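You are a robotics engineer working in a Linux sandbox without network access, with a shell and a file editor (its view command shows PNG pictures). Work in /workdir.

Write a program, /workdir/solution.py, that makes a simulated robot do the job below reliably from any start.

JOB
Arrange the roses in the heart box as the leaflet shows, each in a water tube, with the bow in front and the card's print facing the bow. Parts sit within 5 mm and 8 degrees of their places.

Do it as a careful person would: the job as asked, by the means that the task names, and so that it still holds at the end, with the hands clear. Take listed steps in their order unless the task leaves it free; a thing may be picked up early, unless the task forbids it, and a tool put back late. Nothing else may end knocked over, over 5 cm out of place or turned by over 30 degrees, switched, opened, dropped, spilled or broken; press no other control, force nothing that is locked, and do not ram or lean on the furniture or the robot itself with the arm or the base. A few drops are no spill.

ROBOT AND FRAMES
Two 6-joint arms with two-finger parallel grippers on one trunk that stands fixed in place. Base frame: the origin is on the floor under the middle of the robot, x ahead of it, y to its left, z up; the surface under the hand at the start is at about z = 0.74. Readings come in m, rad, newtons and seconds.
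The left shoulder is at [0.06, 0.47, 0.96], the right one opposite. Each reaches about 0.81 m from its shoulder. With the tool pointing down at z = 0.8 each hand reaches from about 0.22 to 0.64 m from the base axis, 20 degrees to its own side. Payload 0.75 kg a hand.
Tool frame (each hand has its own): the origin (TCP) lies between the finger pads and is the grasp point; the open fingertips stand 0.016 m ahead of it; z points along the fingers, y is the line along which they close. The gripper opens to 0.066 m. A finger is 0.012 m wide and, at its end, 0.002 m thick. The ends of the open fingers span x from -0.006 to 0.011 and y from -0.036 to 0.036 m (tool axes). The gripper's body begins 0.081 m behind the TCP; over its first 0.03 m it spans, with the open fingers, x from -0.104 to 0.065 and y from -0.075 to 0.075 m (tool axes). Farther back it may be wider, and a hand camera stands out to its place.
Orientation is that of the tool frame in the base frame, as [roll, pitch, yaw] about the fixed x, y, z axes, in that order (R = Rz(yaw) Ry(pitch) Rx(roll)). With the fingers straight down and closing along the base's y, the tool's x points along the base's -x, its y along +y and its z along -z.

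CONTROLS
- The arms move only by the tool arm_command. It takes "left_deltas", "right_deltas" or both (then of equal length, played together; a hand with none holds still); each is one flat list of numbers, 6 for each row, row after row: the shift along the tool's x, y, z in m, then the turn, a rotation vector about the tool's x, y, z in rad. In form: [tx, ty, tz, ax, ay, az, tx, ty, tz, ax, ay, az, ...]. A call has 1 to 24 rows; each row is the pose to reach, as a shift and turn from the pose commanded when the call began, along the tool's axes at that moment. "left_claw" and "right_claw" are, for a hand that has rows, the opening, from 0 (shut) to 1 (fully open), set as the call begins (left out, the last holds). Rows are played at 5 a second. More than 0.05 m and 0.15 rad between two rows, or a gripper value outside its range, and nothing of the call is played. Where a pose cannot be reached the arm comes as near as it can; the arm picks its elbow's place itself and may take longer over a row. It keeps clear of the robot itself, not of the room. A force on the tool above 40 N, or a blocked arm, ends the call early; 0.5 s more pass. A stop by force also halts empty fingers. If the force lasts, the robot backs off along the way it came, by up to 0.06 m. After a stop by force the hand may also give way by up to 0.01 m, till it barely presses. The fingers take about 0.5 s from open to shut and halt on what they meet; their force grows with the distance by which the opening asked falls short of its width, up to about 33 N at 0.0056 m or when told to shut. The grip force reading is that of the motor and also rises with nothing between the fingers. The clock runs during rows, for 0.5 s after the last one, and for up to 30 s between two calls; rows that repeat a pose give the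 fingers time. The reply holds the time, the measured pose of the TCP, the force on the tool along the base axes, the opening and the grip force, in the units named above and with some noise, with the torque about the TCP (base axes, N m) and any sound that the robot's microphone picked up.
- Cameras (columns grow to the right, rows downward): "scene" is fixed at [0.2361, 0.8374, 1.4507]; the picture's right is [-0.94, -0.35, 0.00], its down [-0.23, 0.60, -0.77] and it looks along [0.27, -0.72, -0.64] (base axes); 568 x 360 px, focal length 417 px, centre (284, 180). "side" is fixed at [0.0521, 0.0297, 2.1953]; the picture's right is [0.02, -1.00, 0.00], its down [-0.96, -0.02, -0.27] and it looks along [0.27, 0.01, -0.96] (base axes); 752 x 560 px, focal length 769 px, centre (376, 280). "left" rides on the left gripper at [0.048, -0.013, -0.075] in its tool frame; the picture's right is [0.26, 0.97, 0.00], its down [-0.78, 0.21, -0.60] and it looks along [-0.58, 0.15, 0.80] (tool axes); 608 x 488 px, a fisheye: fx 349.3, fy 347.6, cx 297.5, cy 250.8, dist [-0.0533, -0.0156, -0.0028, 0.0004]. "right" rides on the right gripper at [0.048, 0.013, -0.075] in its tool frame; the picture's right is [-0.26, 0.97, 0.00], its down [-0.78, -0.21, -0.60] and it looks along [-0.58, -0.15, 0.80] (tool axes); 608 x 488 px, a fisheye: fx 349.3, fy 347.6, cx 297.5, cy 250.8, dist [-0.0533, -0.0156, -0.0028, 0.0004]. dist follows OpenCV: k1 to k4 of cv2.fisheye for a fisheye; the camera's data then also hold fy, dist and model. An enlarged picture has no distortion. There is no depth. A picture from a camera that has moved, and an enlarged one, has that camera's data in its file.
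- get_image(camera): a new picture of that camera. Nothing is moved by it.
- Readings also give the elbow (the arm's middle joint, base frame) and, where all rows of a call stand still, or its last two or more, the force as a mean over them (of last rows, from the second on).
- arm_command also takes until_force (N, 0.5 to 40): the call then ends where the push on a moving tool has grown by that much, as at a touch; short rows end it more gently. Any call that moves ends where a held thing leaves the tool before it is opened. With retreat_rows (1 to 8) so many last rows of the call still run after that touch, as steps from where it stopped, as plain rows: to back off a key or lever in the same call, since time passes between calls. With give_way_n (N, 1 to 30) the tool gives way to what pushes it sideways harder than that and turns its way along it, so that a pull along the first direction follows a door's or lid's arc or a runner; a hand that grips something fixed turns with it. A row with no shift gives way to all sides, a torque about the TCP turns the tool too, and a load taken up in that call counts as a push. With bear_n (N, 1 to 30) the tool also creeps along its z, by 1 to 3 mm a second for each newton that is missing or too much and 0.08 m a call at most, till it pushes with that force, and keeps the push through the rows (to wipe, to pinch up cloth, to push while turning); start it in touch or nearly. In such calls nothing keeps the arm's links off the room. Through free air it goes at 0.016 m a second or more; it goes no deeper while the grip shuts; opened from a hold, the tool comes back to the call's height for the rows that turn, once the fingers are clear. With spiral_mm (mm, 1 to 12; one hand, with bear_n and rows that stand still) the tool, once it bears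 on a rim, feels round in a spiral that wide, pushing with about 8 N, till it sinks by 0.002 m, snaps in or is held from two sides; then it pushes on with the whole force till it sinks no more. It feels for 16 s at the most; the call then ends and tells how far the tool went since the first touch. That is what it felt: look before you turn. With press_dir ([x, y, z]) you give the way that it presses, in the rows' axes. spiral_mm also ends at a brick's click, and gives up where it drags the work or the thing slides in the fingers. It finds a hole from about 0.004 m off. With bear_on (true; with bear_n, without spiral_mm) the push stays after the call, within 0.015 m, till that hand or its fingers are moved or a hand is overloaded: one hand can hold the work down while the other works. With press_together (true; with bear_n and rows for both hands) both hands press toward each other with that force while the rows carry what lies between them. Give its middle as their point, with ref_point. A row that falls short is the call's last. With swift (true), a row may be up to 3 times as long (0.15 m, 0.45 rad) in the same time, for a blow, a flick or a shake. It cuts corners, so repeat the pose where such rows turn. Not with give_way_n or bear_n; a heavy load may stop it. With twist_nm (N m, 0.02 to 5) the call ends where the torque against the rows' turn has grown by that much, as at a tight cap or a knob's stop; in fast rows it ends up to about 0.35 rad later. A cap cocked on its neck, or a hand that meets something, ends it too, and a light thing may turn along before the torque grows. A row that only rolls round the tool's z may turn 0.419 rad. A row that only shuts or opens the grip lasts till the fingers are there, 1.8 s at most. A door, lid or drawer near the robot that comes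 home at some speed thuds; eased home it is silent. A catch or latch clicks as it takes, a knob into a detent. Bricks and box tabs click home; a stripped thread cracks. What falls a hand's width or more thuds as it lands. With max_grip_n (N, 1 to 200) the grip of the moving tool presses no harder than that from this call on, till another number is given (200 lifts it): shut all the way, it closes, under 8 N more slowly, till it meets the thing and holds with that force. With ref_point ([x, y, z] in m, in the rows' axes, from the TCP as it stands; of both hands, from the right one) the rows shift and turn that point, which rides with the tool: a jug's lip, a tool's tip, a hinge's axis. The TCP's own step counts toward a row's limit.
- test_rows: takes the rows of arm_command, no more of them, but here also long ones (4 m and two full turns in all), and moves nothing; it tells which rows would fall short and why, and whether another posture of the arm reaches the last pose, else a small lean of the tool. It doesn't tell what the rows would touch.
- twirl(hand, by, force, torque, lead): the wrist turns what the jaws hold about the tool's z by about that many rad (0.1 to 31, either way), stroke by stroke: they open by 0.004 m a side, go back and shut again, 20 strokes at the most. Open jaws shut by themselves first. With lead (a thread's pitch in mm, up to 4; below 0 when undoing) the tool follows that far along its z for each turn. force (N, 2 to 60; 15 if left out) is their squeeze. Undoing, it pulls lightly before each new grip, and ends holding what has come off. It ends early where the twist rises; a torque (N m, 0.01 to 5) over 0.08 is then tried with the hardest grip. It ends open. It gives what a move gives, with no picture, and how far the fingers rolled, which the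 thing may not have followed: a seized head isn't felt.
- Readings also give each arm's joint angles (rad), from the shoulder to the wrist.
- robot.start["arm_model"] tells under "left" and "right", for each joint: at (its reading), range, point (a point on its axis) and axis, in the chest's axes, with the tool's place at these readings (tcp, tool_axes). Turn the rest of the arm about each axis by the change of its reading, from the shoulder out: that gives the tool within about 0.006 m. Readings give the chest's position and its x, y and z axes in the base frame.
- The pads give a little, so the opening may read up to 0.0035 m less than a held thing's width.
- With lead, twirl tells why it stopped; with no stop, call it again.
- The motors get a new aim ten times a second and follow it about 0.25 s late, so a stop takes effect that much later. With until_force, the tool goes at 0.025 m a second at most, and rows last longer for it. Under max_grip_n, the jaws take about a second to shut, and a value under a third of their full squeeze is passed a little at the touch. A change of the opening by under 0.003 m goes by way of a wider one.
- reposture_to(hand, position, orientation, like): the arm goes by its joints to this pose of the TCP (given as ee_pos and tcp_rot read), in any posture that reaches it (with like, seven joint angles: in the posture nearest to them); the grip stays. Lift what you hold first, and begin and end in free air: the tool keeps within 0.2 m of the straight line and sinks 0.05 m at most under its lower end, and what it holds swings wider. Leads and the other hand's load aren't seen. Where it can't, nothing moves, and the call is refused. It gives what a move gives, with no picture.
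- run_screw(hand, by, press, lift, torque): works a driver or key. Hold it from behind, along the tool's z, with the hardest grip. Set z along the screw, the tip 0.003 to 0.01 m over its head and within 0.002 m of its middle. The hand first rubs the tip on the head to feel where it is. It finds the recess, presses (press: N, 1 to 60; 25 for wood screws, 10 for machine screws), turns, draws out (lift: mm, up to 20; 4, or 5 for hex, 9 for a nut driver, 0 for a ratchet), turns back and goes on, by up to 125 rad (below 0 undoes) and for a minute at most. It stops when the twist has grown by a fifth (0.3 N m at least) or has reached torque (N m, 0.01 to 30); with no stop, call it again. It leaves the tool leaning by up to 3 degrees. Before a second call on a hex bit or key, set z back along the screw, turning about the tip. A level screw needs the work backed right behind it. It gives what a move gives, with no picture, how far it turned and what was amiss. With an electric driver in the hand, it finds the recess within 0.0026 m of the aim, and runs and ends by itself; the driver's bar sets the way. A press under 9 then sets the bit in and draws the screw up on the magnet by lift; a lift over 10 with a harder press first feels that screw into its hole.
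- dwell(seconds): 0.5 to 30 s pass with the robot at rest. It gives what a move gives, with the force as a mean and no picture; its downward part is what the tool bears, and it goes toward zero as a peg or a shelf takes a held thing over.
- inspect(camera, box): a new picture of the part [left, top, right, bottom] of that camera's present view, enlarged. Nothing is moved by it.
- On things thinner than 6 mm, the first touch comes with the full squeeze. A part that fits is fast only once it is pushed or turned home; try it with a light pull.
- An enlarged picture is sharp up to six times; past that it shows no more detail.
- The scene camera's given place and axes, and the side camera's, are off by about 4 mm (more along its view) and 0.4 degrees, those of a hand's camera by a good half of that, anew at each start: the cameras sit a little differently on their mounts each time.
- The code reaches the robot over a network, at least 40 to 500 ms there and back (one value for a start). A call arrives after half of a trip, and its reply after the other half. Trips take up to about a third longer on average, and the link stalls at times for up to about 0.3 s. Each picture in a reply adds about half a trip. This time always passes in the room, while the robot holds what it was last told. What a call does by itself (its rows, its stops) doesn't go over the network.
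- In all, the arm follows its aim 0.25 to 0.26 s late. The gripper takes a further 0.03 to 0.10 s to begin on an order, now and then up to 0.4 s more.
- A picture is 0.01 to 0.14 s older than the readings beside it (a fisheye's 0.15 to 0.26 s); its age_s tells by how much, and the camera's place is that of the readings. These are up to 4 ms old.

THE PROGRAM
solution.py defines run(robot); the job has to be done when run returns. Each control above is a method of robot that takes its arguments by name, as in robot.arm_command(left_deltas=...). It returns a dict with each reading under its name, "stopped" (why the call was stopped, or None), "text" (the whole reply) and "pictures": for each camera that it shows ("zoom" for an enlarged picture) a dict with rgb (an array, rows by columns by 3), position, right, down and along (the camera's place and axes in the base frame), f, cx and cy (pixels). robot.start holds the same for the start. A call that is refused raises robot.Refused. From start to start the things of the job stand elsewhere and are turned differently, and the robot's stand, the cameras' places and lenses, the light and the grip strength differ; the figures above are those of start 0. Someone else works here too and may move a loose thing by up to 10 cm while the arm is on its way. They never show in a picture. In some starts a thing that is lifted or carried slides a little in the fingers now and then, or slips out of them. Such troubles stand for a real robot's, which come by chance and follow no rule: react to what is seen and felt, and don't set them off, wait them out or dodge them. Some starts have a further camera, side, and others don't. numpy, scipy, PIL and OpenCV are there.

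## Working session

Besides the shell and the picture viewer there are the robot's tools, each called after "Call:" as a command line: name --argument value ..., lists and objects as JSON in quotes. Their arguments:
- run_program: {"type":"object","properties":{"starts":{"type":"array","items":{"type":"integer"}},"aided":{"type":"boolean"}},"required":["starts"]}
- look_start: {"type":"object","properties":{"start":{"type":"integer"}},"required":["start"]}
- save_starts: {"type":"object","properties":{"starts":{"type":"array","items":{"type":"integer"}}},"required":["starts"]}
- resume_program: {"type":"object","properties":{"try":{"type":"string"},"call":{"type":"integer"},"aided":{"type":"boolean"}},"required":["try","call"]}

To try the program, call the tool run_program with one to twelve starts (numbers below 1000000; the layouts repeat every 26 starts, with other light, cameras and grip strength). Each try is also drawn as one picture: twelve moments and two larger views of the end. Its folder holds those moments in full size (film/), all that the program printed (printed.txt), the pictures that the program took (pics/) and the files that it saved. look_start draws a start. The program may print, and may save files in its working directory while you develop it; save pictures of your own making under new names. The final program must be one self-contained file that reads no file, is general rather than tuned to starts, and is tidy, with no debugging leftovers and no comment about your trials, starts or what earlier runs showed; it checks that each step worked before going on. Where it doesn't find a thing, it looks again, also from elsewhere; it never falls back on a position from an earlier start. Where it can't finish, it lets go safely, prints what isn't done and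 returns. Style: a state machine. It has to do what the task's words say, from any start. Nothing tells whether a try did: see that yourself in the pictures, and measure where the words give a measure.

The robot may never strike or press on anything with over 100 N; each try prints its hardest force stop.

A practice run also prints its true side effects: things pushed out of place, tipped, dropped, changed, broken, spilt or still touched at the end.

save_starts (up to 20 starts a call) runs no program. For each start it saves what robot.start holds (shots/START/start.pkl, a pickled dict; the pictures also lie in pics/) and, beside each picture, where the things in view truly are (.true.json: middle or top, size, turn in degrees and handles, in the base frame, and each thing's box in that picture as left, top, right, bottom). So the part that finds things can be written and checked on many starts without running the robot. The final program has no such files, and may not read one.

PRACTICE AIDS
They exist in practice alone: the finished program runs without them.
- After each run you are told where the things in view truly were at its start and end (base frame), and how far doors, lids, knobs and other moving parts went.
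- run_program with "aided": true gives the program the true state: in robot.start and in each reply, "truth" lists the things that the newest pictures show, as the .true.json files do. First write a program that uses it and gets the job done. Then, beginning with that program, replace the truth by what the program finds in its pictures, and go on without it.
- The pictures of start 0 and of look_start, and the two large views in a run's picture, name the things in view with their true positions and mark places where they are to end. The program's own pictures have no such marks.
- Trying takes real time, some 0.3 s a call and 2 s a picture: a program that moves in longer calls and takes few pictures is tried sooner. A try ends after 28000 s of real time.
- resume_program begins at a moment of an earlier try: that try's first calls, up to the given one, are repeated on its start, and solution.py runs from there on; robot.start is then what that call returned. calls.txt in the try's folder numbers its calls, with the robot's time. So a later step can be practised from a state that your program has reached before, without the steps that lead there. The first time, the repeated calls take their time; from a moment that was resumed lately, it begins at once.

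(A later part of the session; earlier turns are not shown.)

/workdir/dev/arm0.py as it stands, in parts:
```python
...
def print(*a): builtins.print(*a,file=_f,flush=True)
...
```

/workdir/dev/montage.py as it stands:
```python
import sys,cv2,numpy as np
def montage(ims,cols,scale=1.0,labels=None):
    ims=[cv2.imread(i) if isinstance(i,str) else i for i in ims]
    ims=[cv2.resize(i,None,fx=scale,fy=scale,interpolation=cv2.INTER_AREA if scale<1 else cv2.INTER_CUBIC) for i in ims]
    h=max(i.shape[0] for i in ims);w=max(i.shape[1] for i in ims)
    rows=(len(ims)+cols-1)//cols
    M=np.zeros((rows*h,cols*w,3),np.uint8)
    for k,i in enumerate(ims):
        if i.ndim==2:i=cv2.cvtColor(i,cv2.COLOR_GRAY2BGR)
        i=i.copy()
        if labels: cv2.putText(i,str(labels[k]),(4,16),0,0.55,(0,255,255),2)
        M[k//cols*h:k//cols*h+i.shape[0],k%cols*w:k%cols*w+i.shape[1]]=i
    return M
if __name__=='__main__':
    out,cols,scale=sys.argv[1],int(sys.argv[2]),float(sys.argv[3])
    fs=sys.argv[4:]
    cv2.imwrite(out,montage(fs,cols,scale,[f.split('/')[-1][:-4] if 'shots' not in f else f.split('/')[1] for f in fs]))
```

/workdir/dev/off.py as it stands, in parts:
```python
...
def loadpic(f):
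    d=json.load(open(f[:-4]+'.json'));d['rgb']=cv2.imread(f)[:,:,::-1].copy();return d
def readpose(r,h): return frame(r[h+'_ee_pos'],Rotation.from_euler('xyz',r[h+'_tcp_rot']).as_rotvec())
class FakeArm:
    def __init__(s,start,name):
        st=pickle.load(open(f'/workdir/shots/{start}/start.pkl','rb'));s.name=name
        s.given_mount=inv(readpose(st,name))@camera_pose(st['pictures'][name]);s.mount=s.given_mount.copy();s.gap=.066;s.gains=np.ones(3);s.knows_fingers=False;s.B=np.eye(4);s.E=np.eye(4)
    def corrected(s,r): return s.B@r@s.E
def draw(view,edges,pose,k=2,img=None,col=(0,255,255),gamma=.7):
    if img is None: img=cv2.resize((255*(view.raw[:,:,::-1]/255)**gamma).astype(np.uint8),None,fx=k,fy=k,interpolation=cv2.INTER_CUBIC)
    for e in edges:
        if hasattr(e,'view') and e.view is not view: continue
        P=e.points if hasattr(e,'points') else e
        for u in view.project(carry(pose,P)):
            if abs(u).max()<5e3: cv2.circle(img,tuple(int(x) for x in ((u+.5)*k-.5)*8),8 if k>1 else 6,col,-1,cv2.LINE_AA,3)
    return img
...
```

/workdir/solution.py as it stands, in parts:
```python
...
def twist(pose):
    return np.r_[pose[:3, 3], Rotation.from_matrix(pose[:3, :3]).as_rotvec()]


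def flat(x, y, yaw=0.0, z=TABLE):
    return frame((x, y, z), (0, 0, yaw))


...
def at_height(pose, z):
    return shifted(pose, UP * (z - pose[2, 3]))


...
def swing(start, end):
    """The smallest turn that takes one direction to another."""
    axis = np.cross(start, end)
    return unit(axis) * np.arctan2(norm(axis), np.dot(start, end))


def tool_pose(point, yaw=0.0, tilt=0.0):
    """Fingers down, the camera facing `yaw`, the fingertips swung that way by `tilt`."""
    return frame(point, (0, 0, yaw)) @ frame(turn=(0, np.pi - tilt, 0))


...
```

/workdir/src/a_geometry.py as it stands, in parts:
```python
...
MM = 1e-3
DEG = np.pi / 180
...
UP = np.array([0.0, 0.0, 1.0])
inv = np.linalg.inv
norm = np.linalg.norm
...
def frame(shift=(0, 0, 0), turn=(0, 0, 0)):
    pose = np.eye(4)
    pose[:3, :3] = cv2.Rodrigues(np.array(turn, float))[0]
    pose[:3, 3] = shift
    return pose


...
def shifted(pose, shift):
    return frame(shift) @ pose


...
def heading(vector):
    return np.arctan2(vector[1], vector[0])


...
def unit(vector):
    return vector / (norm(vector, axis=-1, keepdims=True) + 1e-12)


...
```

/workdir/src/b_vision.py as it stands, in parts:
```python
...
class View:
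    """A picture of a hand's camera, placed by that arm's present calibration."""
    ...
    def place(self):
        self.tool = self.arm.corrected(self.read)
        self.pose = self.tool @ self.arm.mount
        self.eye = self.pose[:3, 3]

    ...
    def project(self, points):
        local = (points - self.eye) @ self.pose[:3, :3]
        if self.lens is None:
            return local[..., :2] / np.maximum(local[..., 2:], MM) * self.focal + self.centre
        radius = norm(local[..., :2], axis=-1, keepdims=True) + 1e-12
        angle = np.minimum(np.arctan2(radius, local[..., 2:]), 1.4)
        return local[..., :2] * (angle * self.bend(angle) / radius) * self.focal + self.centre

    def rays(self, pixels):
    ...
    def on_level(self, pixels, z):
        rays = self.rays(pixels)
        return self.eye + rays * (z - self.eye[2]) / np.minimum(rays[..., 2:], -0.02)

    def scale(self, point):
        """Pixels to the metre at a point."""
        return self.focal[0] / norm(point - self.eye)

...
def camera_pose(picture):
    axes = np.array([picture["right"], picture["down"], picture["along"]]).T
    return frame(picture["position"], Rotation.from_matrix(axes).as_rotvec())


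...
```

View /workdir/out/a.png

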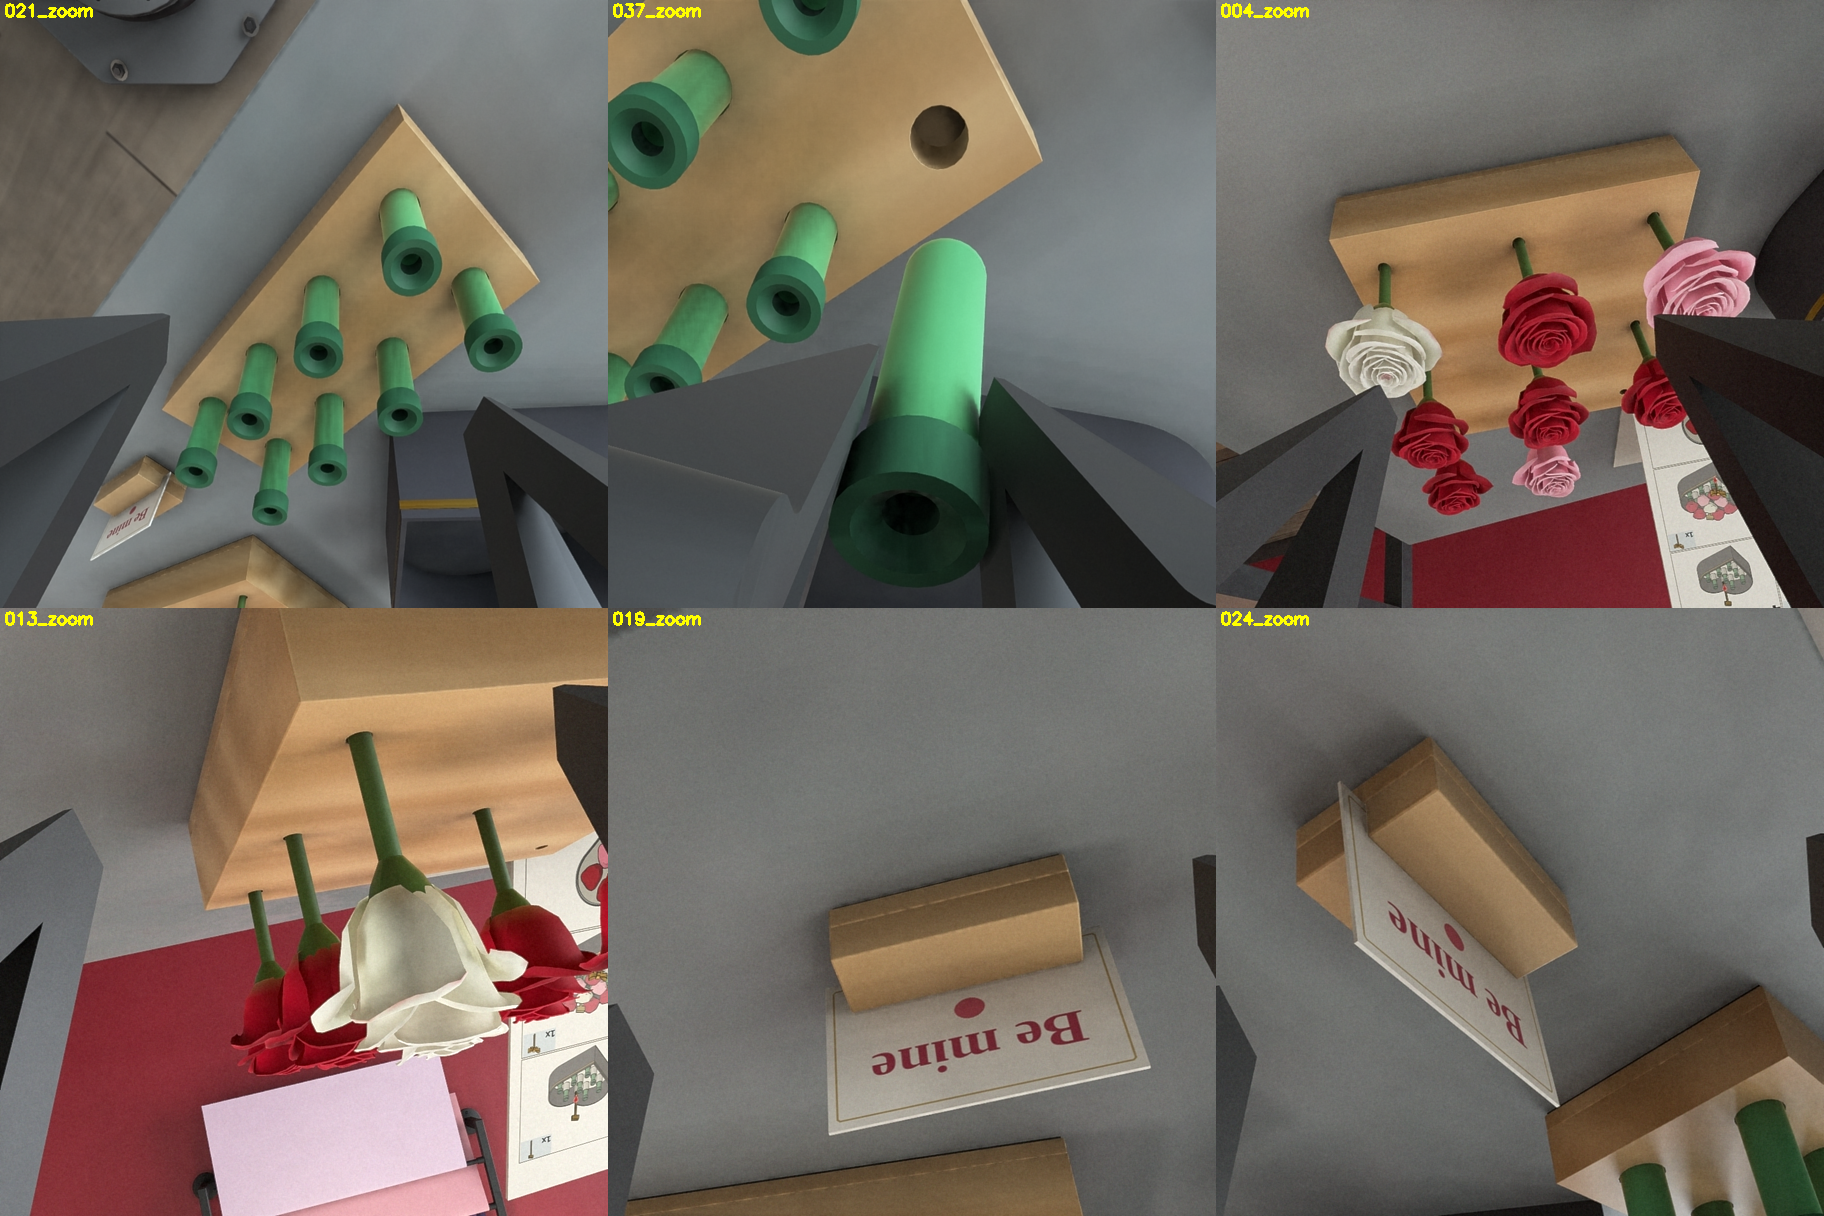

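```bash
cd /workdir && cat > src/b_arm.py <<'E'
# ---------------------------------------------------------------- an arm

class Arm:
    """One arm with its camera. Poses are true ones: the joints' zero errors are taken out."""

    UPPER, CROOK, FORE, HAND = 0.3, 0.0595, 0.3, 0.1998
    STRETCH = 0.59
    SPAN = 66 * MM

    def __init__(self, robot, name):
        self.robot, self.name = robot, name
        self.shoulder = np.add(robot.start["chest position"], robot.start["arm_model"][name]["point"][1])
        self.note(robot.start)
        self.command = self.read
        self.zero = np.zeros(6)
        self.lag = np.array([[-3, -18, -9, -3, -5, -4], [3, 4, 9, 3, 4, 4]]) * 1e-3
        self.mount = self.given_mount = inv(self.read) @ camera_pose(robot.start["pictures"][name])
        self.gains = np.ones(3)
        self.knows_fingers = False

    def note(self, reply):
        self.read = frame(reply[self.name + "_ee_pos"], Rotation.from_euler("xyz", reply[self.name + "_tcp_rot"]).as_rotvec())
        self.gap = reply[self.name + "_finger_gap"]

    def joints(self, pose):
        wrist = self.wrist(pose)
        upper, crook = np.hypot(self.UPPER, self.CROOK), np.arctan2(self.CROOK, self.UPPER)
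        bend = np.arccos(np.clip((wrist @ wrist - upper ** 2 - self.FORE ** 2) / (2 * upper * self.FORE), -1, 1))
        lift = np.arctan2(norm(wrist[:2]), wrist[2]) - np.arctan2(self.FORE * np.sin(bend), upper + self.FORE * np.cos(bend))
        forearm = Rotation.from_euler("ZY", [heading(wrist), lift + bend])
        return np.r_[heading(wrist), lift - crook, bend + crook, (forearm.inv() * Rotation.from_matrix(pose[:3, :3])).as_euler("ZYZ")]

    def forward(self, q):
        return (frame(self.shoulder, (0, 0, q[0])) @ frame(turn=(0, q[1], 0)) @ frame((self.CROOK, 0, self.UPPER), (0, q[2], 0))
                @ frame((0, 0, self.FORE), (0, 0, q[3])) @ frame(turn=(0, q[4], 0)) @ frame((0, 0, self.HAND), (0, 0, q[5])))

    def wrist(self, pose):
        return pose[:3, 3] - self.HAND * pose[:3, 2] - self.shoulder

    def corrected(self, read):
        return self.forward(self.joints(read) + self.zero)

    @property
    def pose(self):
        return self.corrected(self.read)

    def bearing(self, point):
        return heading(point[:2] - self.shoulder[:2])

    def reaches(self, pose):
        return norm(self.wrist(pose)) <= self.STRETCH

    def leaned(self, pose, angle, about=None):
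        """The pose with the wrist leaning toward the shoulder."""
        about = pose[:3, 3] if about is None else about
        return frame(about, unit(np.cross(about - self.shoulder, UP)) * angle) @ shifted(pose, -about)

    def within_reach(self, pose):
        for _ in range(60):
            if not self.reaches(pose):
                pose = self.leaned(pose, DEG)
        return pose
E
python3 - <<'E'
p='/workdir/dev/off.py';s=open(p).read()
a=s.index('class FakeArm');b=s.index('def draw')
s=s[:a]+'''import types
def FakeArm(start,name):
    a=Arm(types.SimpleNamespace(start=pickle.load(open(f'/workdir/shots/{start%26}/start.pkl','rb'))),name);a.gap=.066;return a
'''+s[b:]
open(p,'w').write(s)
E
cat > dev/t15.py <<'E'
from off import *
a=FakeArm(0,'right');a.zero=np.array([-1.7,.1,-.1,4.3,.9,0])*DEG;a.mount=frame(np.array([-1.5,1.1,-1.5])*MM)@a.mount
V={k:View(a,loadpic(f'runs/007_start0/pics/{k}_zoom.png')) for k in ('004','013','019','024')}
org={'004':(1216,0),'013':(0,608),'019':(608,608),'024':(1216,608)}
def px(k,u): return np.array(u)-org[k]
def tri(name,**d):
    r=least_squares(lambda p:np.concatenate([V[k[1:]].project(p)-px(k[1:],u) for k,u in d.items()]),[.4,-.28,.8]);print(name,(r.x-[0,0,.74])*1e3,r.fun.round(1));return r.x
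A=tri('card top',a019=(830,1133),a024=(1357,943));B=tri('card top',a019=(1150,1066),a024=(1559,1105));print(norm(A-B))
A=tri('block',a019=(832,960),a024=(1437,780));B=tri('block',a019=(1079,902),a024=(1577,944));C=tri('block',a019=(851,1011),a024=(1371,834));print(norm(A-B),norm(A-C))
tri('block bottom',a019=(831,909),a024=(1431,737));tri('dot',a019=(969,1007),a024=(1453,937))
C=tri('rack corner',a004=(1329,240),a013=(302,701));W=tri('white foot',a004=(1384,267),a013=(360,737));tri('foot2',a004=(1635,324),a013=(541,848))
print(V['004'].on_level([px('004',u) for u in ((1329,240),(1699,171),(1384,268),(1519,243),(1653,218))],C[2])*1e3)
v=V['013']
def profile(u1,u2):
    r=v.rays(np.array([px('013',u1),px('013',u2)]));m=unit(r.sum(0));t=norm((W-v.eye)[:2])/norm(m[:2]);print('z',(v.eye[2]+m[2]*t-.74)*1e3,'w',norm(r[0]-r[1])*t*1e3)
profile((356,780),(381,775));profile((373,858),(399,853));profile((370,892),(428,885));profile((345,935),(468,915));profile((340,985),(490,955));profile((312,1020),(527,965))
v=V['024'];print(v.on_level([px('024',(1338,782))],.748),v.on_level([px('024',(1338,782))],.752))
E
python3 dev/t15.py; cat dev/t8.py
```

```text
card top [ 348.68 -205.67   59.18] [-0.6 -0.9 -0.2  0.8]
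card top [ 355.97 -132.73   59.02] [-0.6 -1.1 -0.2  1.3]
0.07330901204085809
block [ 331.5  -197.63   20.42] [-3.9 -4.7 -1.7  4.8]
block [ 338.17 -138.09   20.9 ] [-1.4 -2.  -0.7  2.6]
block [ 349.12 -199.26   21.93] [-1.  -1.2 -0.4  1.2]
0.05991030668871995 0.017757086397445773
block bottom [ 331.57 -196.8     3.05] [-1.2 -1.4 -0.5  1.4]
dot [ 353.34 -169.71   28.63] [-0.5 -0.7 -0.2  0.8]
rack corner [ 414.   -358.49   55.22] [-3.1  4.8  1.5 -1.7]
white foot [ 438.65 -342.43   55.49] [-3.8  6.1  2.1 -2.4]
foot2 [ 579.29 -230.59   58.78] [-28.3  48.   21.3 -23.3]
[[ 412.46 -355.38  795.22]
 [ 451.46 -164.31  795.22]
 [ 436.92 -338.84  795.22]
 [ 452.38 -263.04  795.22]
 [ 467.47 -188.54  795.22]]
z 66.70563230596127 w 6.308080599813916
z 86.99290531921167 w 6.440060125323969
z 95.70379900384474 w 14.075517570919532
z 104.78087457678708 w 29.70664017809875
z 115.75886303098926 w 36.083332929470004
z 121.20158553898986 w 51.85215139589764
[[ 0.35 -0.21  0.75]] [[ 0.35 -0.21  0.75]]
from off import *
from t6 import ls
S=(0,2,8,10,11,12,16,19);vs=[]
for name in ('left','right'):
    for s in S:
        a=FakeArm(s,name);W=[View(a,loadpic(f)) for f in sorted(glob.glob(f'runs/008_start{s}/pics/*_{name}.png'))]
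        st=np.array([w.colour for w in W]);w=W[0];w.img=np.dstack([st.mean(0),st.std(0).sum(2)]);vs.append(w)
w=vs[0]
def ony(u,y):
    e=carry(inv(w.tool),w.eye);d=w.tool[:3,:3].T@w.rays(u);return (e+d*(y*MM-e[1])/d[1])*1e3
def tri(u1,u2): return least_squares(lambda p:np.r_[w.project(carry(w.tool,p*MM))-u1,w.project(carry(w.tool,p*MM*[1,-1,1]))-u2],[0,30,0]).x
print(tri((416,204),(196,148)),tri((403,229),(194,180)),ony((416,204),33),ony((403,229),33),ony((196,148),-33),ony((194,180),-33))
def fb(x):
    out=[]
    for i,w in enumerate(vs):
        P=w.tool@frame(x[12+3*i:15+3*i]*MM*.1)
        for s in (1,-1):
            def L(a,b,n,t0=.05,t1=1): a=np.array(a)*[1,s,1]*MM;b=np.array(b)*[1,s,1]*MM;out.append((line_edges(w,w.img,P,a+t0*(b-a),a+t1*(b-a),n),P))
            L((8,x[0],x[1]),(-2,x[2],x[3]),8,.15,.85);L((x[4],x[5],14),(x[6],x[7],-20),16);L((x[8],x[9],14),(x[10],x[11],-40),20)
    return out
x0=np.r_[33,15,33,15,9,34,17,47,-3.5,33,-19,38,np.zeros(48)]
def one(i):
    w=vs[i];return fit_shape(lambda P:[e for e,p in fb(x0) if e.view is w],w.tool,[2*MM]*3+[0]*3,(4*MM,3*MM,2*MM,1*MM),False)
for rep in range(2):
    x0[12:]=0;F=[one(i) for i in range(16)];x0[12:]=np.ravel([vv(inv(w.tool)@f.pose)[:3]*10 for w,f in zip(vs,F)]);print([round(f.support,2) for f in F])
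    x0=ls(fb,x0,2*MM,2);print(x0[:12]);o=x0[12:].reshape(-1,3)*.1;print(o.T,o[:8].mean(0),o[8:].mean(0))
cv2.imwrite('out/a.png',montage([draw(w,[e for e,p in fb(x0) if e.view is w],[p for e,p in fb(x0) if e.view is w][0],1) for w in (vs[0],vs[3],vs[12])],3))
```

```bash
cd /workdir
cat >> src/b_arm.py <<'E'

    def line(self, start, end, speed, ease):
        """Poses along a straight line, with the wrist turning the way that its joints allow."""
        first, last = self.joints(start), self.joints(end)
        length = norm((end - start)[:3, 3])
        turn = max(abs(last - first)[3:].max(), norm(twist(inv(start) @ end)[3:]))
        marks = list(np.linspace(0, 1, int(max(length / (0.2 * speed), turn / 0.13)) + 2)[1:])
        span = max(length, 0.2 * turn)
        if ease and span / len(marks) > 8 * MM:
            marks.insert(-1, 1 - 3 * MM / span)
        for mark in marks:
            pose, straight = self.forward(first + mark * (last - first)), start + mark * (end - start)
            pose = frame(turn=swing(pose[:3, 2], straight[:3, 2])) @ pose
            pose[:3, 3] = straight[:3, 3]
            yield pose

    def play(self, poses, **options):
        """Sends poses as rows. Gives the reason if the robot stopped early."""
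        fine = []
        for start, end in zip([self.command] + poses, poses):
            step = twist(inv(start) @ end)
            count = int(max(norm(step[:3]) / 0.048, norm(step[3:]) / 0.145)) + 1
            fine += [start @ frame(step[:3] * k / count, step[3:] * k / count) for k in range(1, count + 1)]
        for first in range(0, len(fine), 24):
            batch = fine[first:first + 24]
            rows = np.ravel([twist(inv(self.command) @ pose) for pose in batch]).tolist()
            reply = self.robot.arm_command(**{self.name + "_deltas": rows}, **options)
            self.note(reply)
            self.command = self.read if reply["stopped"] else batch[-1]
            if reply["stopped"]:
                return reply["stopped"]
        return None

    def move(self, *targets, speed=0.22, free=True, **options):
        """Goes through the targets, leading each joint by what friction holds it back; learns that in free air."""
        path = [self.pose]
        for target in targets:
            path += self.line(path[-1], target, speed, target is targets[-1])
        aim, rest, way, poses = self.joints(self.command), self.joints(self.read), np.zeros(6), []
        for pose in path[1:]:
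            goal = self.joints(pose) - self.zero
            moves = (abs(goal - rest) > 1e-3) | ((goal - rest) * way > 0)
            way, rest = np.where(moves, np.sign(goal - rest), way), np.where(moves, goal, rest)
            aim = np.where(moves, goal + np.where(way > 0, self.lag[1], self.lag[0]), np.clip(aim, *(rest + self.lag)))
            poses.append(self.forward(aim))
        stopped = self.play(poses, **options)
        if free and not stopped:
            lag = aim - self.joints(self.read)
            for joint in np.flatnonzero(way):
                side = int(way[joint] > 0)
                miss = np.clip(lag[joint] - self.lag[side, joint], -0.01, 0.01)
                self.lag[side, joint] += 0.6 * miss
                self.lag[1 - side, joint] += 0.15 * miss
        return stopped

    def settle(self, target, tolerance=1 * MM):
        for _ in range(3):
            if norm((self.pose - target)[:3, 3]) > tolerance:
                self.move(target, speed=0.03)

    def grip(self, gap, rows=3, **options):
        return self.play([self.command] * rows, **{self.name + "_claw": min(gap / self.SPAN, 1.0)}, **options)

    def look(self, point=None, radius=None):
        """The camera's picture, or an enlarged one of a ball about a point."""
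        if point is None:
            return View(self, self.robot.get_image(camera=self.name)["pictures"][self.name])
        whole = View(self, self.robot.start["pictures"][self.name])
        whole.read = self.read
        whole.place()
        half = np.clip(radius * whole.scale(point), 45, 240)
        centre = np.clip(whole.project(point), half, whole.size - half)
        box = [int(edge) for edge in np.r_[centre - half, centre + half]]
        return View(self, self.robot.inspect(camera=self.name, box=box)["pictures"]["zoom"])
E
cat > dev/explib.py <<'E'

import builtins,json,traceback
np.set_printoptions(suppress=True,linewidth=170,precision=1)
_f=open('log.txt','w')
def log(*a): builtins.print(*a,file=_f,flush=True)
def vv(T): return twist(T)*np.r_[[1e3]*3,[1/DEG]*3]
def err(a,T): return np.r_[(a.pose-T)[:3,3]*1e3,twist(a.pose@inv(T))[3:]/DEG].round(1)
E
cat > dev/e1.py <<'E'
CAL={0:([.4,.2,-.3,-.4,.4,-2.5,-1.3,-2.1,1],[-1.7,.1,-.1,4.3,.9,0,-1.5,1.1,-1.5]),2:([.5,.4,-.5,-.8,1.2,-.6,.1,-.6,-1.1],[-.7,-.3,.6,2.7,-1,-1.8,-2.7,.5,.2]),
 8:([1.1,0,0,-2.8,.1,3.2,1.4,1.6,-1.9],[-1.4,.5,-1.3,2.7,3.4,-.5,-3.1,2.8,.8]),10:([-.8,-.3,.8,1.5,-1.7,-2.8,.9,-.1,2.7],[-.1,.3,-.4,.6,.3,.1,-.6,1.2,-3.4])}
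def run(robot):
    L=Arm(robot,'left');R=Arm(robot,'right');tr=robot.start['truth']
    s=min(KEY,key=lambda k:norm(np.subtract(KEY[k],tr[0]['centre'])))
    for a,c in zip((L,R),CAL[s]): a.zero=np.array(c[:6])*DEG;a.mount=frame(np.array(c[6:])*MM)@a.mount
    H=lambda t:flat(*t['centre'][:2],(t['yaw']+90)*DEG)@frame((.0365,0,0))
    def truth(w):
        for t in robot.get_image(camera='scene')['truth']:
            if any(k in t['name'] for k in w): log(t['name'],t['centre'],t['yaw'],t['tilt'],t['foot_top_z'])
    def G(p,yaw,tilt,d=0): return tool_pose(p,yaw,tilt*DEG)@frame((-.003,0,-d))
    tu=np.array([t['centre'] for t in tr if 'water' in t['name']])
    if s in(0,8):
        R.move(at_height(R.pose,1.03),tool_pose((.3,-.35,1.03)));L.move(at_height(L.pose,1.0))
        I,B=H(tr[1]),H(tr[0]);p=I[:3,3]+[0,0,.032];T=G(p,L.bearing(B[:3,3])+heading(I[:3,0])-heading(B[:3,0]),30 if s==0 else 20,.003);hold=inv(T)@I
        L.move(L.within_reach(shifted(T,UP*.16)),shifted(T,UP*.04),T);L.settle(T);log(err(L,T));L.grip(0);log('gap',L.gap)
        log(L.move(L.within_reach(shifted(T,UP*.11)),speed=.1));truth(['insert']);L.look();log(vv(L.pose@hold))
        T=B@inv(hold);U=shifted(T,UP*.1);log(norm(L.wrist(U)));log(L.move(L.within_reach(U)));L.settle(L.within_reach(U));truth(['insert','box']);L.look();log(err(L,U))
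        for h in (.07,.03,.003):
            log(L.move(shifted(T,UP*h),speed=.04,free=False),err(L,shifted(T,UP*h)));truth(['insert','box'])
        L.look();T=shifted(T,(-.02,.2,.004));log(L.move(T,speed=.08,free=False),err(L,T));truth(['insert','box']);L.grip(.045);L.move(shifted(T,UP*.1));L.look();truth(['insert','box'])
    else:
        L.move(at_height(L.pose,1.03),tool_pose((.3,.4,1.03)));R.move(at_height(R.pose,1.0))
        p=tu[3].copy();p[2]=.816;T=G(p,R.bearing(p),15);R.move(at_height(T,.98),shifted(T,UP*.03),T,right_claw=.55);R.settle(T);R.grip(0);log('gap',R.gap)
        q=np.array([tu[3][0]+.01,tu[3][1]-.3,.8095]);U=G(q,R.bearing(q),15);R.move(at_height(T,.92),at_height(U,.92),U);R.settle(U);R.grip(.066);R.move(at_height(U,.95))
        ro=[np.array(t['centre']) for t in tr if 'rose' in t['name']];ro.sort(key=lambda r:norm(r-R.shoulder))
        for k,r in enumerate(ro[:2]):
            r[2]=.748;O=frame(r);T=G(r+[0,0,.109],R.bearing(r),20,.004);hold=inv(T)@O
            R.move(at_height(T,.95),T);R.settle(T);R.look();R.grip(0,6,max_grip_n=12 if s==2 else 200);log('rose gap',R.gap)
            log(R.move(shifted(T,UP*.06),speed=.06),R.move(at_height(T,1.01)));R.look();R.look((R.pose@hold)[:3,3],.04);log(vv(R.pose@hold));truth(['white'] if k==0 else ['red'])
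            g=(p,q)[k];O=flat(g[0],g[1],R.bearing(g)-R.bearing(r),(.775,.82)[k]);U=O@inv(hold)
            R.move(at_height(U,1.01),U);R.settle(U);R.look(O[:3,3],.03)
            if k==0:
                O=at_height(O,.752);R.move(O@inv(hold),speed=.05);c=np.r_[g[:2],.7585]
                O=frame(c,(0,-22*DEG,0))@shifted(at_height(O,.749),-c);R.move(O@inv(hold),speed=.05,free=False);log(err(R,O@inv(hold)));R.grip(.066,4);truth(['white']);R.look()
                R.move(shifted(R.pose,O[:3,2]*.06));R.look();truth(['white']);R.move(at_height(R.pose,1.0))
            else:
                for h in (.81,.79,.77,.75,.74):
                    V=at_height(O,h)@inv(hold);log(R.move(V,speed=.03,free=False),err(R,V),R.gap)
                R.grip(.066);R.move(at_height(R.pose,.97));R.look();truth(['red','white'])
        if s==10:
            K=(tu[3]+tu[4])/2;T=G(np.r_[K[0]-.07,K[1]+.03,.765],0,10);R.move(at_height(T,1.),T,right_claw=0);log(R.move(shifted(T,(.04,0,0)),speed=.03,free=False),err(R,T));R.move(T,at_height(T,1.))
E
cat > dev/mk.sh <<'E'
#!/bin/bash
# usage: mk.sh [extra files]
cd /workdir; for f in src/*.py; do cat $f; echo; echo; done > solution.py; for f in "$@"; do cat $f; done >> solution.py; python3 -m py_compile solution.py
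E
chmod +x dev/mk.sh; python3 -c "
import json
print('KEY=',{s:json.load(open(f'runs/008_start{s}/truth.json'))[0]['centre'] for s in (0,2,8,10)})" >> dev/e1.py; tail -1 dev/e1.py; dev/mk.sh dev/explib.py dev/e1.py
```

```text
KEY= {0: [0.541, 0.025, 0.783], 2: [0.501, 0.163, 0.783], 8: [0.544, 0.18, 0.783], 10: [0.489, 0.073, 0.783]}
```

Call:
run_program --starts '[0,2,8,10]' --aided true

```text
start 0: the program ran to its end; ended at 36 s after 29 calls; force stops 0; side effects: none; picture: runs/009_start0/film.png
truly, at the start (base frame, m): heart box middle [0.541, 0.025, 0.783], turned -86.0 degrees; tube insert middle [0.587, 0.368, 0.765], turned -77.0 degrees; capped water tube middle [0.328, 0.103, 0.785], turned -86.0 degrees; short red rose middle [0.54, -0.278, 0.81], turned -101.0 degrees; capped water tube middle [0.331, 0.055, 0.785], turned -86.0 degrees; short pink rose middle [0.476, -0.186, 0.81], turned -54.0 degrees; capped water tube middle [0.334, 0.008, 0.785], turned -86.0 degrees; short pink rose middle [0.618, -0.294, 0.81], turned -7.0 degrees; capped water tube middle [0.337, -0.04, 0.785], turned -86.0 degrees; short white rose middle [0.447, -0.342, 0.81], turned 40.0 degrees; capped water tube middle [0.376, 0.107, 0.785], turned -86.0 degrees; short red rose middle [0.526, -0.357, 0.81], turned 87.0 degrees; capped water tube middle [0.379, 0.059, 0.785], turned -86.0 degrees; short red rose middle [0.463, -0.263, 0.81], turned 134.0 degrees; capped water tube middle [0.382, 0.011, 0.785], turned -86.0 degrees; short red rose middle [0.604, -0.373, 0.81], turned -179.0 degrees
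truly, at the end (base frame, m): heart box middle [0.519, 0.213, 0.783], turned -86.0 degrees; tube insert middle [0.52, 0.214, 0.769], turned -86.0 degrees; capped water tube middle [0.328, 0.103, 0.785], turned -86.0 degrees; short red rose middle [0.54, -0.278, 0.81], turned -101.0 degrees; capped water tube middle [0.331, 0.055, 0.785], turned -86.0 degrees; short pink rose middle [0.476, -0.186, 0.81], turned -54.0 degrees; capped water tube middle [0.334, 0.008, 0.785], turned -86.0 degrees; short pink rose middle [0.618, -0.294, 0.81], turned -7.0 degrees; capped water tube middle [0.337, -0.04, 0.785], turned -86.0 degrees; short white rose middle [0.447, -0.342, 0.81], turned 40.0 degrees; capped water tube middle [0.376, 0.107, 0.785], turned -86.0 degrees; short red rose middle [0.526, -0.357, 0.81], turned 87.0 degrees; capped water tube middle [0.379, 0.059, 0.785], turned -86.0 degrees; short red rose middle [0.463, -0.263, 0.81], turned 134.0 degrees; capped water tube middle [0.382, 0.011, 0.785], turned -86.0 degrees; short red rose middle [0.604, -0.373, 0.81], turned -179.0 degrees

start 2: the program ran to its end; ended at 78 s after 62 calls; force stops 0; side effects: none; picture: runs/009_start2/film.png
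truly, at the start (base frame, m): heart box middle [0.501, 0.163, 0.783], turned -106.0 degrees; tube insert middle [0.513, 0.523, 0.765], turned -177.0 degrees; capped water tube middle [0.255, 0.189, 0.785], turned -88.0 degrees; short red rose middle [0.51, -0.138, 0.81], turned -64.0 degrees; capped water tube middle [0.257, 0.141, 0.785], turned -88.0 degrees; short pink rose middle [0.403, -0.104, 0.81], turned -17.0 degrees; capped water tube middle [0.258, 0.093, 0.785], turned -88.0 degrees; short pink rose middle [0.582, -0.104, 0.81], turned 30.0 degrees; capped water tube middle [0.259, 0.045, 0.785], turned -88.0 degrees; short white rose middle [0.475, -0.245, 0.81], turned 77.0 degrees; capped water tube middle [0.303, 0.19, 0.785], turned -88.0 degrees; short red rose middle [0.547, -0.209, 0.81], turned 124.0 degrees; capped water tube middle [0.305, 0.142, 0.785], turned -88.0 degrees; short red rose middle [0.439, -0.173, 0.81], turned 172.0 degrees; capped water tube middle [0.306, 0.094, 0.785], turned -88.0 degrees; short red rose middle [0.618, -0.175, 0.81], turned -142.0 degrees
truly, at the end (base frame, m): heart box middle [0.501, 0.163, 0.783], turned -106.0 degrees; tube insert middle [0.513, 0.523, 0.765], turned -177.0 degrees; capped water tube middle [0.255, 0.186, 0.785], turned -88.0 degrees; short red rose middle [0.51, -0.138, 0.81], turned -64.0 degrees; capped water tube middle [0.256, 0.138, 0.785], turned -89.0 degrees; short pink rose middle [0.403, -0.104, 0.81], turned -17.0 degrees; capped water tube middle [0.257, 0.09, 0.785], turned -89.0 degrees; short pink rose middle [0.582, -0.104, 0.81], turned 30.0 degrees; capped water tube middle [0.271, -0.255, 0.777], turned -110.0 degrees; short white rose middle [0.235,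 0.035, 0.802], turned 93.0 degrees; capped water tube middle [0.303, 0.188, 0.785], turned -88.0 degrees; short red rose middle [0.547, -0.209, 0.81], turned 124.0 degrees; capped water tube middle [0.304, 0.14, 0.785], turned -88.0 degrees; short red rose middle [0.271, -0.255, 0.808], turned 180.0 degrees; capped water tube middle [0.305, 0.092, 0.785], turned -88.0 degrees; short red rose middle [0.618, -0.175, 0.81], turned -142.0 degrees

start 8: the program ran to its end; ended at 35 s after 29 calls; force stops 0; side effects: none; picture: runs/009_start8/film.png
truly, at the start (base frame, m): heart box middle [0.544, 0.18, 0.783], turned -90.0 degrees; tube insert middle [0.57, 0.441, 0.765], turned -80.0 degrees; capped water tube middle [0.338, 0.248, 0.785], turned -86.0 degrees; short red rose middle [0.577, -0.068, 0.81], turned -83.0 degrees; capped water tube middle [0.341, 0.2, 0.785], turned -86.0 degrees; short pink rose middle [0.487, 0.0, 0.81], turned -36.0 degrees; capped water tube middle [0.345, 0.152, 0.785], turned -86.0 degrees; short pink rose middle [0.656, -0.059, 0.81], turned 11.0 degrees; capped water tube middle [0.348, 0.104, 0.785], turned -86.0 degrees; short white rose middle [0.508, -0.157, 0.81], turned 58.0 degrees; capped water tube middle [0.386, 0.251, 0.785], turned -86.0 degrees; short red rose middle [0.588, -0.147, 0.81], turned 105.0 degrees; capped water tube middle [0.389, 0.204, 0.785], turned -86.0 degrees; short red rose middle [0.498, -0.078, 0.81], turned 152.0 degrees; capped water tube middle [0.393, 0.156, 0.785], turned -86.0 degrees; short red rose middle [0.667, -0.138, 0.81], turned -161.0 degrees
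truly, at the end (base frame, m): heart box middle [0.523, 0.374, 0.783], turned -91.0 degrees; tube insert middle [0.524, 0.376, 0.769], turned -91.0 degrees; capped water tube middle [0.338, 0.248, 0.785], turned -86.0 degrees; short red rose middle [0.577, -0.068, 0.81], turned -83.0 degrees; capped water tube middle [0.341, 0.2, 0.785], turned -86.0 degrees; short pink rose middle [0.487, 0.0, 0.81], turned -36.0 degrees; capped water tube middle [0.345, 0.152, 0.785], turned -86.0 degrees; short pink rose middle [0.656, -0.059, 0.81], turned 11.0 degrees; capped water tube middle [0.348, 0.104, 0.785], turned -86.0 degrees; short white rose middle [0.508, -0.157, 0.81], turned 58.0 degrees; capped water tube middle [0.386, 0.251, 0.785], turned -86.0 degrees; short red rose middle [0.588, -0.147, 0.81], turned 105.0 degrees; capped water tube middle [0.389, 0.204, 0.785], turned -86.0 degrees; short red rose middle [0.498, -0.078, 0.81], turned 152.0 degrees; capped water tube middle [0.393, 0.156, 0.785], turned -86.0 degrees; short red rose middle [0.667, -0.138, 0.81], turned -161.0 degrees

start 10: the program ran to its end; ended at 84 s after 62 calls; force stops 0; side effects: heart rose broken; heart rose broken; picture: runs/009_start10/film.png
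truly, at the start (base frame, m): heart box middle [0.489, 0.073, 0.783], turned -86.0 degrees; tube insert middle [0.501, 0.4, 0.765], turned -74.0 degrees; capped water tube middle [0.266, 0.148, 0.785], turned -94.0 degrees; short red rose middle [0.526, -0.221, 0.81], turned -94.0 degrees; capped water tube middle [0.263, 0.1, 0.785], turned -94.0 degrees; short pink rose middle [0.452, -0.137, 0.81], turned -47.0 degrees; capped water tube middle [0.259, 0.052, 0.785], turned -94.0 degrees; short pink rose middle [0.605, -0.228, 0.81], turned 0.0 degrees; capped water tube middle [0.256, 0.004, 0.785], turned -94.0 degrees; short white rose middle [0.441, -0.295, 0.81], turned 47.0 degrees; capped water tube middle [0.314, 0.145, 0.785], turned -94.0 degrees; short red rose middle [0.52, -0.301, 0.81], turned 94.0 degrees; capped water tube middle [0.31, 0.097, 0.785], turned -94.0 degrees; short red rose middle [0.447, -0.215, 0.81], turned 141.0 degrees; capped water tube middle [0.307, 0.049, 0.785], turned -94.0 degrees; short red rose middle [0.599, -0.309, 0.81], turned -172.0 degrees
truly, at the end (base frame, m): heart box middle [0.489, 0.073, 0.783], turned -86.0 degrees; tube insert middle [0.501, 0.4, 0.765], turned -74.0 degrees; capped water tube middle [0.272, 0.15, 0.785], turned -95.0 degrees; short red rose middle [0.526, -0.221, 0.81], turned -94.0 degrees; capped water tube middle [0.268, 0.102, 0.785], turned -96.0 degrees; short pink rose middle [0.452, -0.137, 0.81], turned -47.0 degrees; capped water tube middle [0.263, 0.054, 0.785], turned -96.0 degrees; short pink rose middle [0.605, -0.228, 0.81], turned 0.0 degrees; capped water tube middle [0.28, -0.307, 0.749], turned 133.0 degrees; short white rose middle [0.233, 0.003, 0.801],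 turned 86.0 degrees; capped water tube middle [0.32, 0.145, 0.785], turned -95.0 degrees; short red rose middle [0.52, -0.301, 0.81], turned 94.0 degrees; capped water tube middle [0.316, 0.097, 0.785], turned -96.0 degrees; short red rose middle [0.225, -0.307, 0.747], turned -85.0 degrees; capped water tube middle [0.311, 0.049, 0.785], turned -96.0 degrees; short red rose middle [0.599, -0.309, 0.81], turned -172.0 degrees
```

```bash
cd /workdir && cat runs/009_start0/log.txt; for s in 2 10; do grep -v "0.81\] .* [01] \[0.748" runs/009_start$s/log.txt; done; python3 dev/montage.py out/a.png 4 0.8 $(ls runs/009_start2/pics/*.png | grep -v -e 000_ -e scene) $(ls runs/009_start0/pics/*left.png | tail -1)
```

```text
[ 0.6 -1.7 -0.9 -0.1 -0.   0.1]
gap 0.0216
None
tube insert [0.585, 0.366, 0.871] -77.0 1 [0.844, 0.898]
[620.6 377.1 844.3   0.    0.6  13. ]
0.5887017857018976
None
heart box [0.541, 0.025, 0.783] -86.0 0 [0.74, 0.826]
tube insert [0.543, 0.024, 0.867] -86.0 0 [0.841, 0.893]
[ 2.5  1.4 -0.2  0.  -0.3  0.2]
None [ 2.6 -0.2 12.5 -0.7 -0.7  0.3]
heart box [0.542, 0.025, 0.783] -86.0 0 [0.74, 0.826]
tube insert [0.543, 0.022, 0.849] -86.0 2 [0.82, 0.878]
None [10.  -5.8 35.2 -2.1 -3.3 -0.4]
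heart box [0.554, 0.016, 0.783] -86.0 0 [0.739, 0.827]
tube insert [0.552, 0.016, 0.821] -89.0 24 [0.738, 0.903]
None [ 4.2 -1.9 11.3 -0.8 -0.6  0.2]
heart box [0.547, 0.017, 0.783] -87.0 0 [0.74, 0.826]
tube insert [0.545, 0.02, 0.779] -86.0 8 [0.733, 0.825]
None [-1.5 -6.7  7.9 -1.  -0.8  0. ]
heart box [0.52, 0.212, 0.783] -86.0 0 [0.74, 0.826]
tube insert [0.519, 0.216, 0.777] -86.0 6 [0.736, 0.818]
heart box [0.519, 0.213, 0.783] -86.0 0 [0.74, 0.826]
tube insert [0.52, 0.214, 0.769] -86.0 0 [0.744, 0.794]
gap 0.0177
rose gap 0.0435
None None
[ 473.9 -247.5  895.5   -0.3   -0.    -0.4]
short white rose [0.475, -0.25, 0.961] 76.0 1 [0.899, 1.023]
[ 3.6 -1.1  1.2 -0.3 -0.9 -0.4]
short white rose [0.235, 0.036, 0.802] 92.0 30 [0.734, 0.87]
short white rose [0.235, 0.035, 0.802] 93.0 30 [0.734, 0.87]
rose gap 0.0458
None None
[ 436.6 -170.8  896.6    0.7    0.5    0.1]
short red rose [0.547, -0.209, 0.81] 124.0 1 [0.747, 0.872]
short red rose [0.438, -0.173, 0.958] 171.0 1 [0.896, 1.02]
None [ 0.9 -0.   0.1 -0.1 -0.1 -0.1] 0.0455
None [ 1.2  1.1 -0.8  0.3 -0.  -0.2] 0.0455
None [ 0.5  0.6 -0.6 -0.1  0.1  0.1] 0.0455
None [ 1.3  0.7 -1.  -0.1 -0.1 -0.2] 0.0455
None [ 1.2  4.1  0.8  0.6 -0.  -0.3] 0.0432
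short white rose [0.235, 0.035, 0.802] 93.0 30 [0.734, 0.87]
short red rose [0.547, -0.209, 0.81] 124.0 1 [0.747, 0.872]
short red rose [0.271, -0.255, 0.808] 180.0 1 [0.746, 0.87]
gap 0.0166
rose gap 0.0343
None None
[ 440.3 -295.3  896.1   -0.2   -0.2    0.5]
short white rose [0.441, -0.297, 0.957] 47.0 2 [0.894, 1.019]
[ 0.2 -0.7 -1.9 -0.1 -0.  -0.3]
short white rose [0.231, 0.004, 0.801] 83.0 32 [0.735, 0.867]
short white rose [0.231, 0.004, 0.801] 83.0 32 [0.735, 0.867]
rose gap 0.0343
None None
[ 447.4 -212.3  899.3    0.    -0.3    0. ]
short red rose [0.52, -0.301, 0.81] 94.0 1 [0.747, 0.872]
short red rose [0.445, -0.214, 0.96] 141.0 4 [0.896, 1.024]
None [ 0.4  0.3  1.   0.3 -0.3 -0.2] 0.0338
None [ 4.8  4.   7.6  1.1 -1.4 -0.2] 0.0338
None [ 2.2 -1.   1.5 -0.2 -0.1 -0.2] 0.0322
None [ 2.4 -1.3  1.4 -0.1 -0.1 -0.5] 0.0322
None [ 2.3 -1.5  1.6 -0.2 -0.  -0.6] 0.0322
short white rose [0.231, 0.004, 0.801] 83.0 32 [0.735, 0.867]
short red rose [0.52, -0.301, 0.81] 94.0 1 [0.747, 0.872]
short red rose [0.225, -0.307, 0.747] -85.0 77 [0.703, 0.792]
None [21.5  1.7  5.8 -0.9  0.8  2.6]
```

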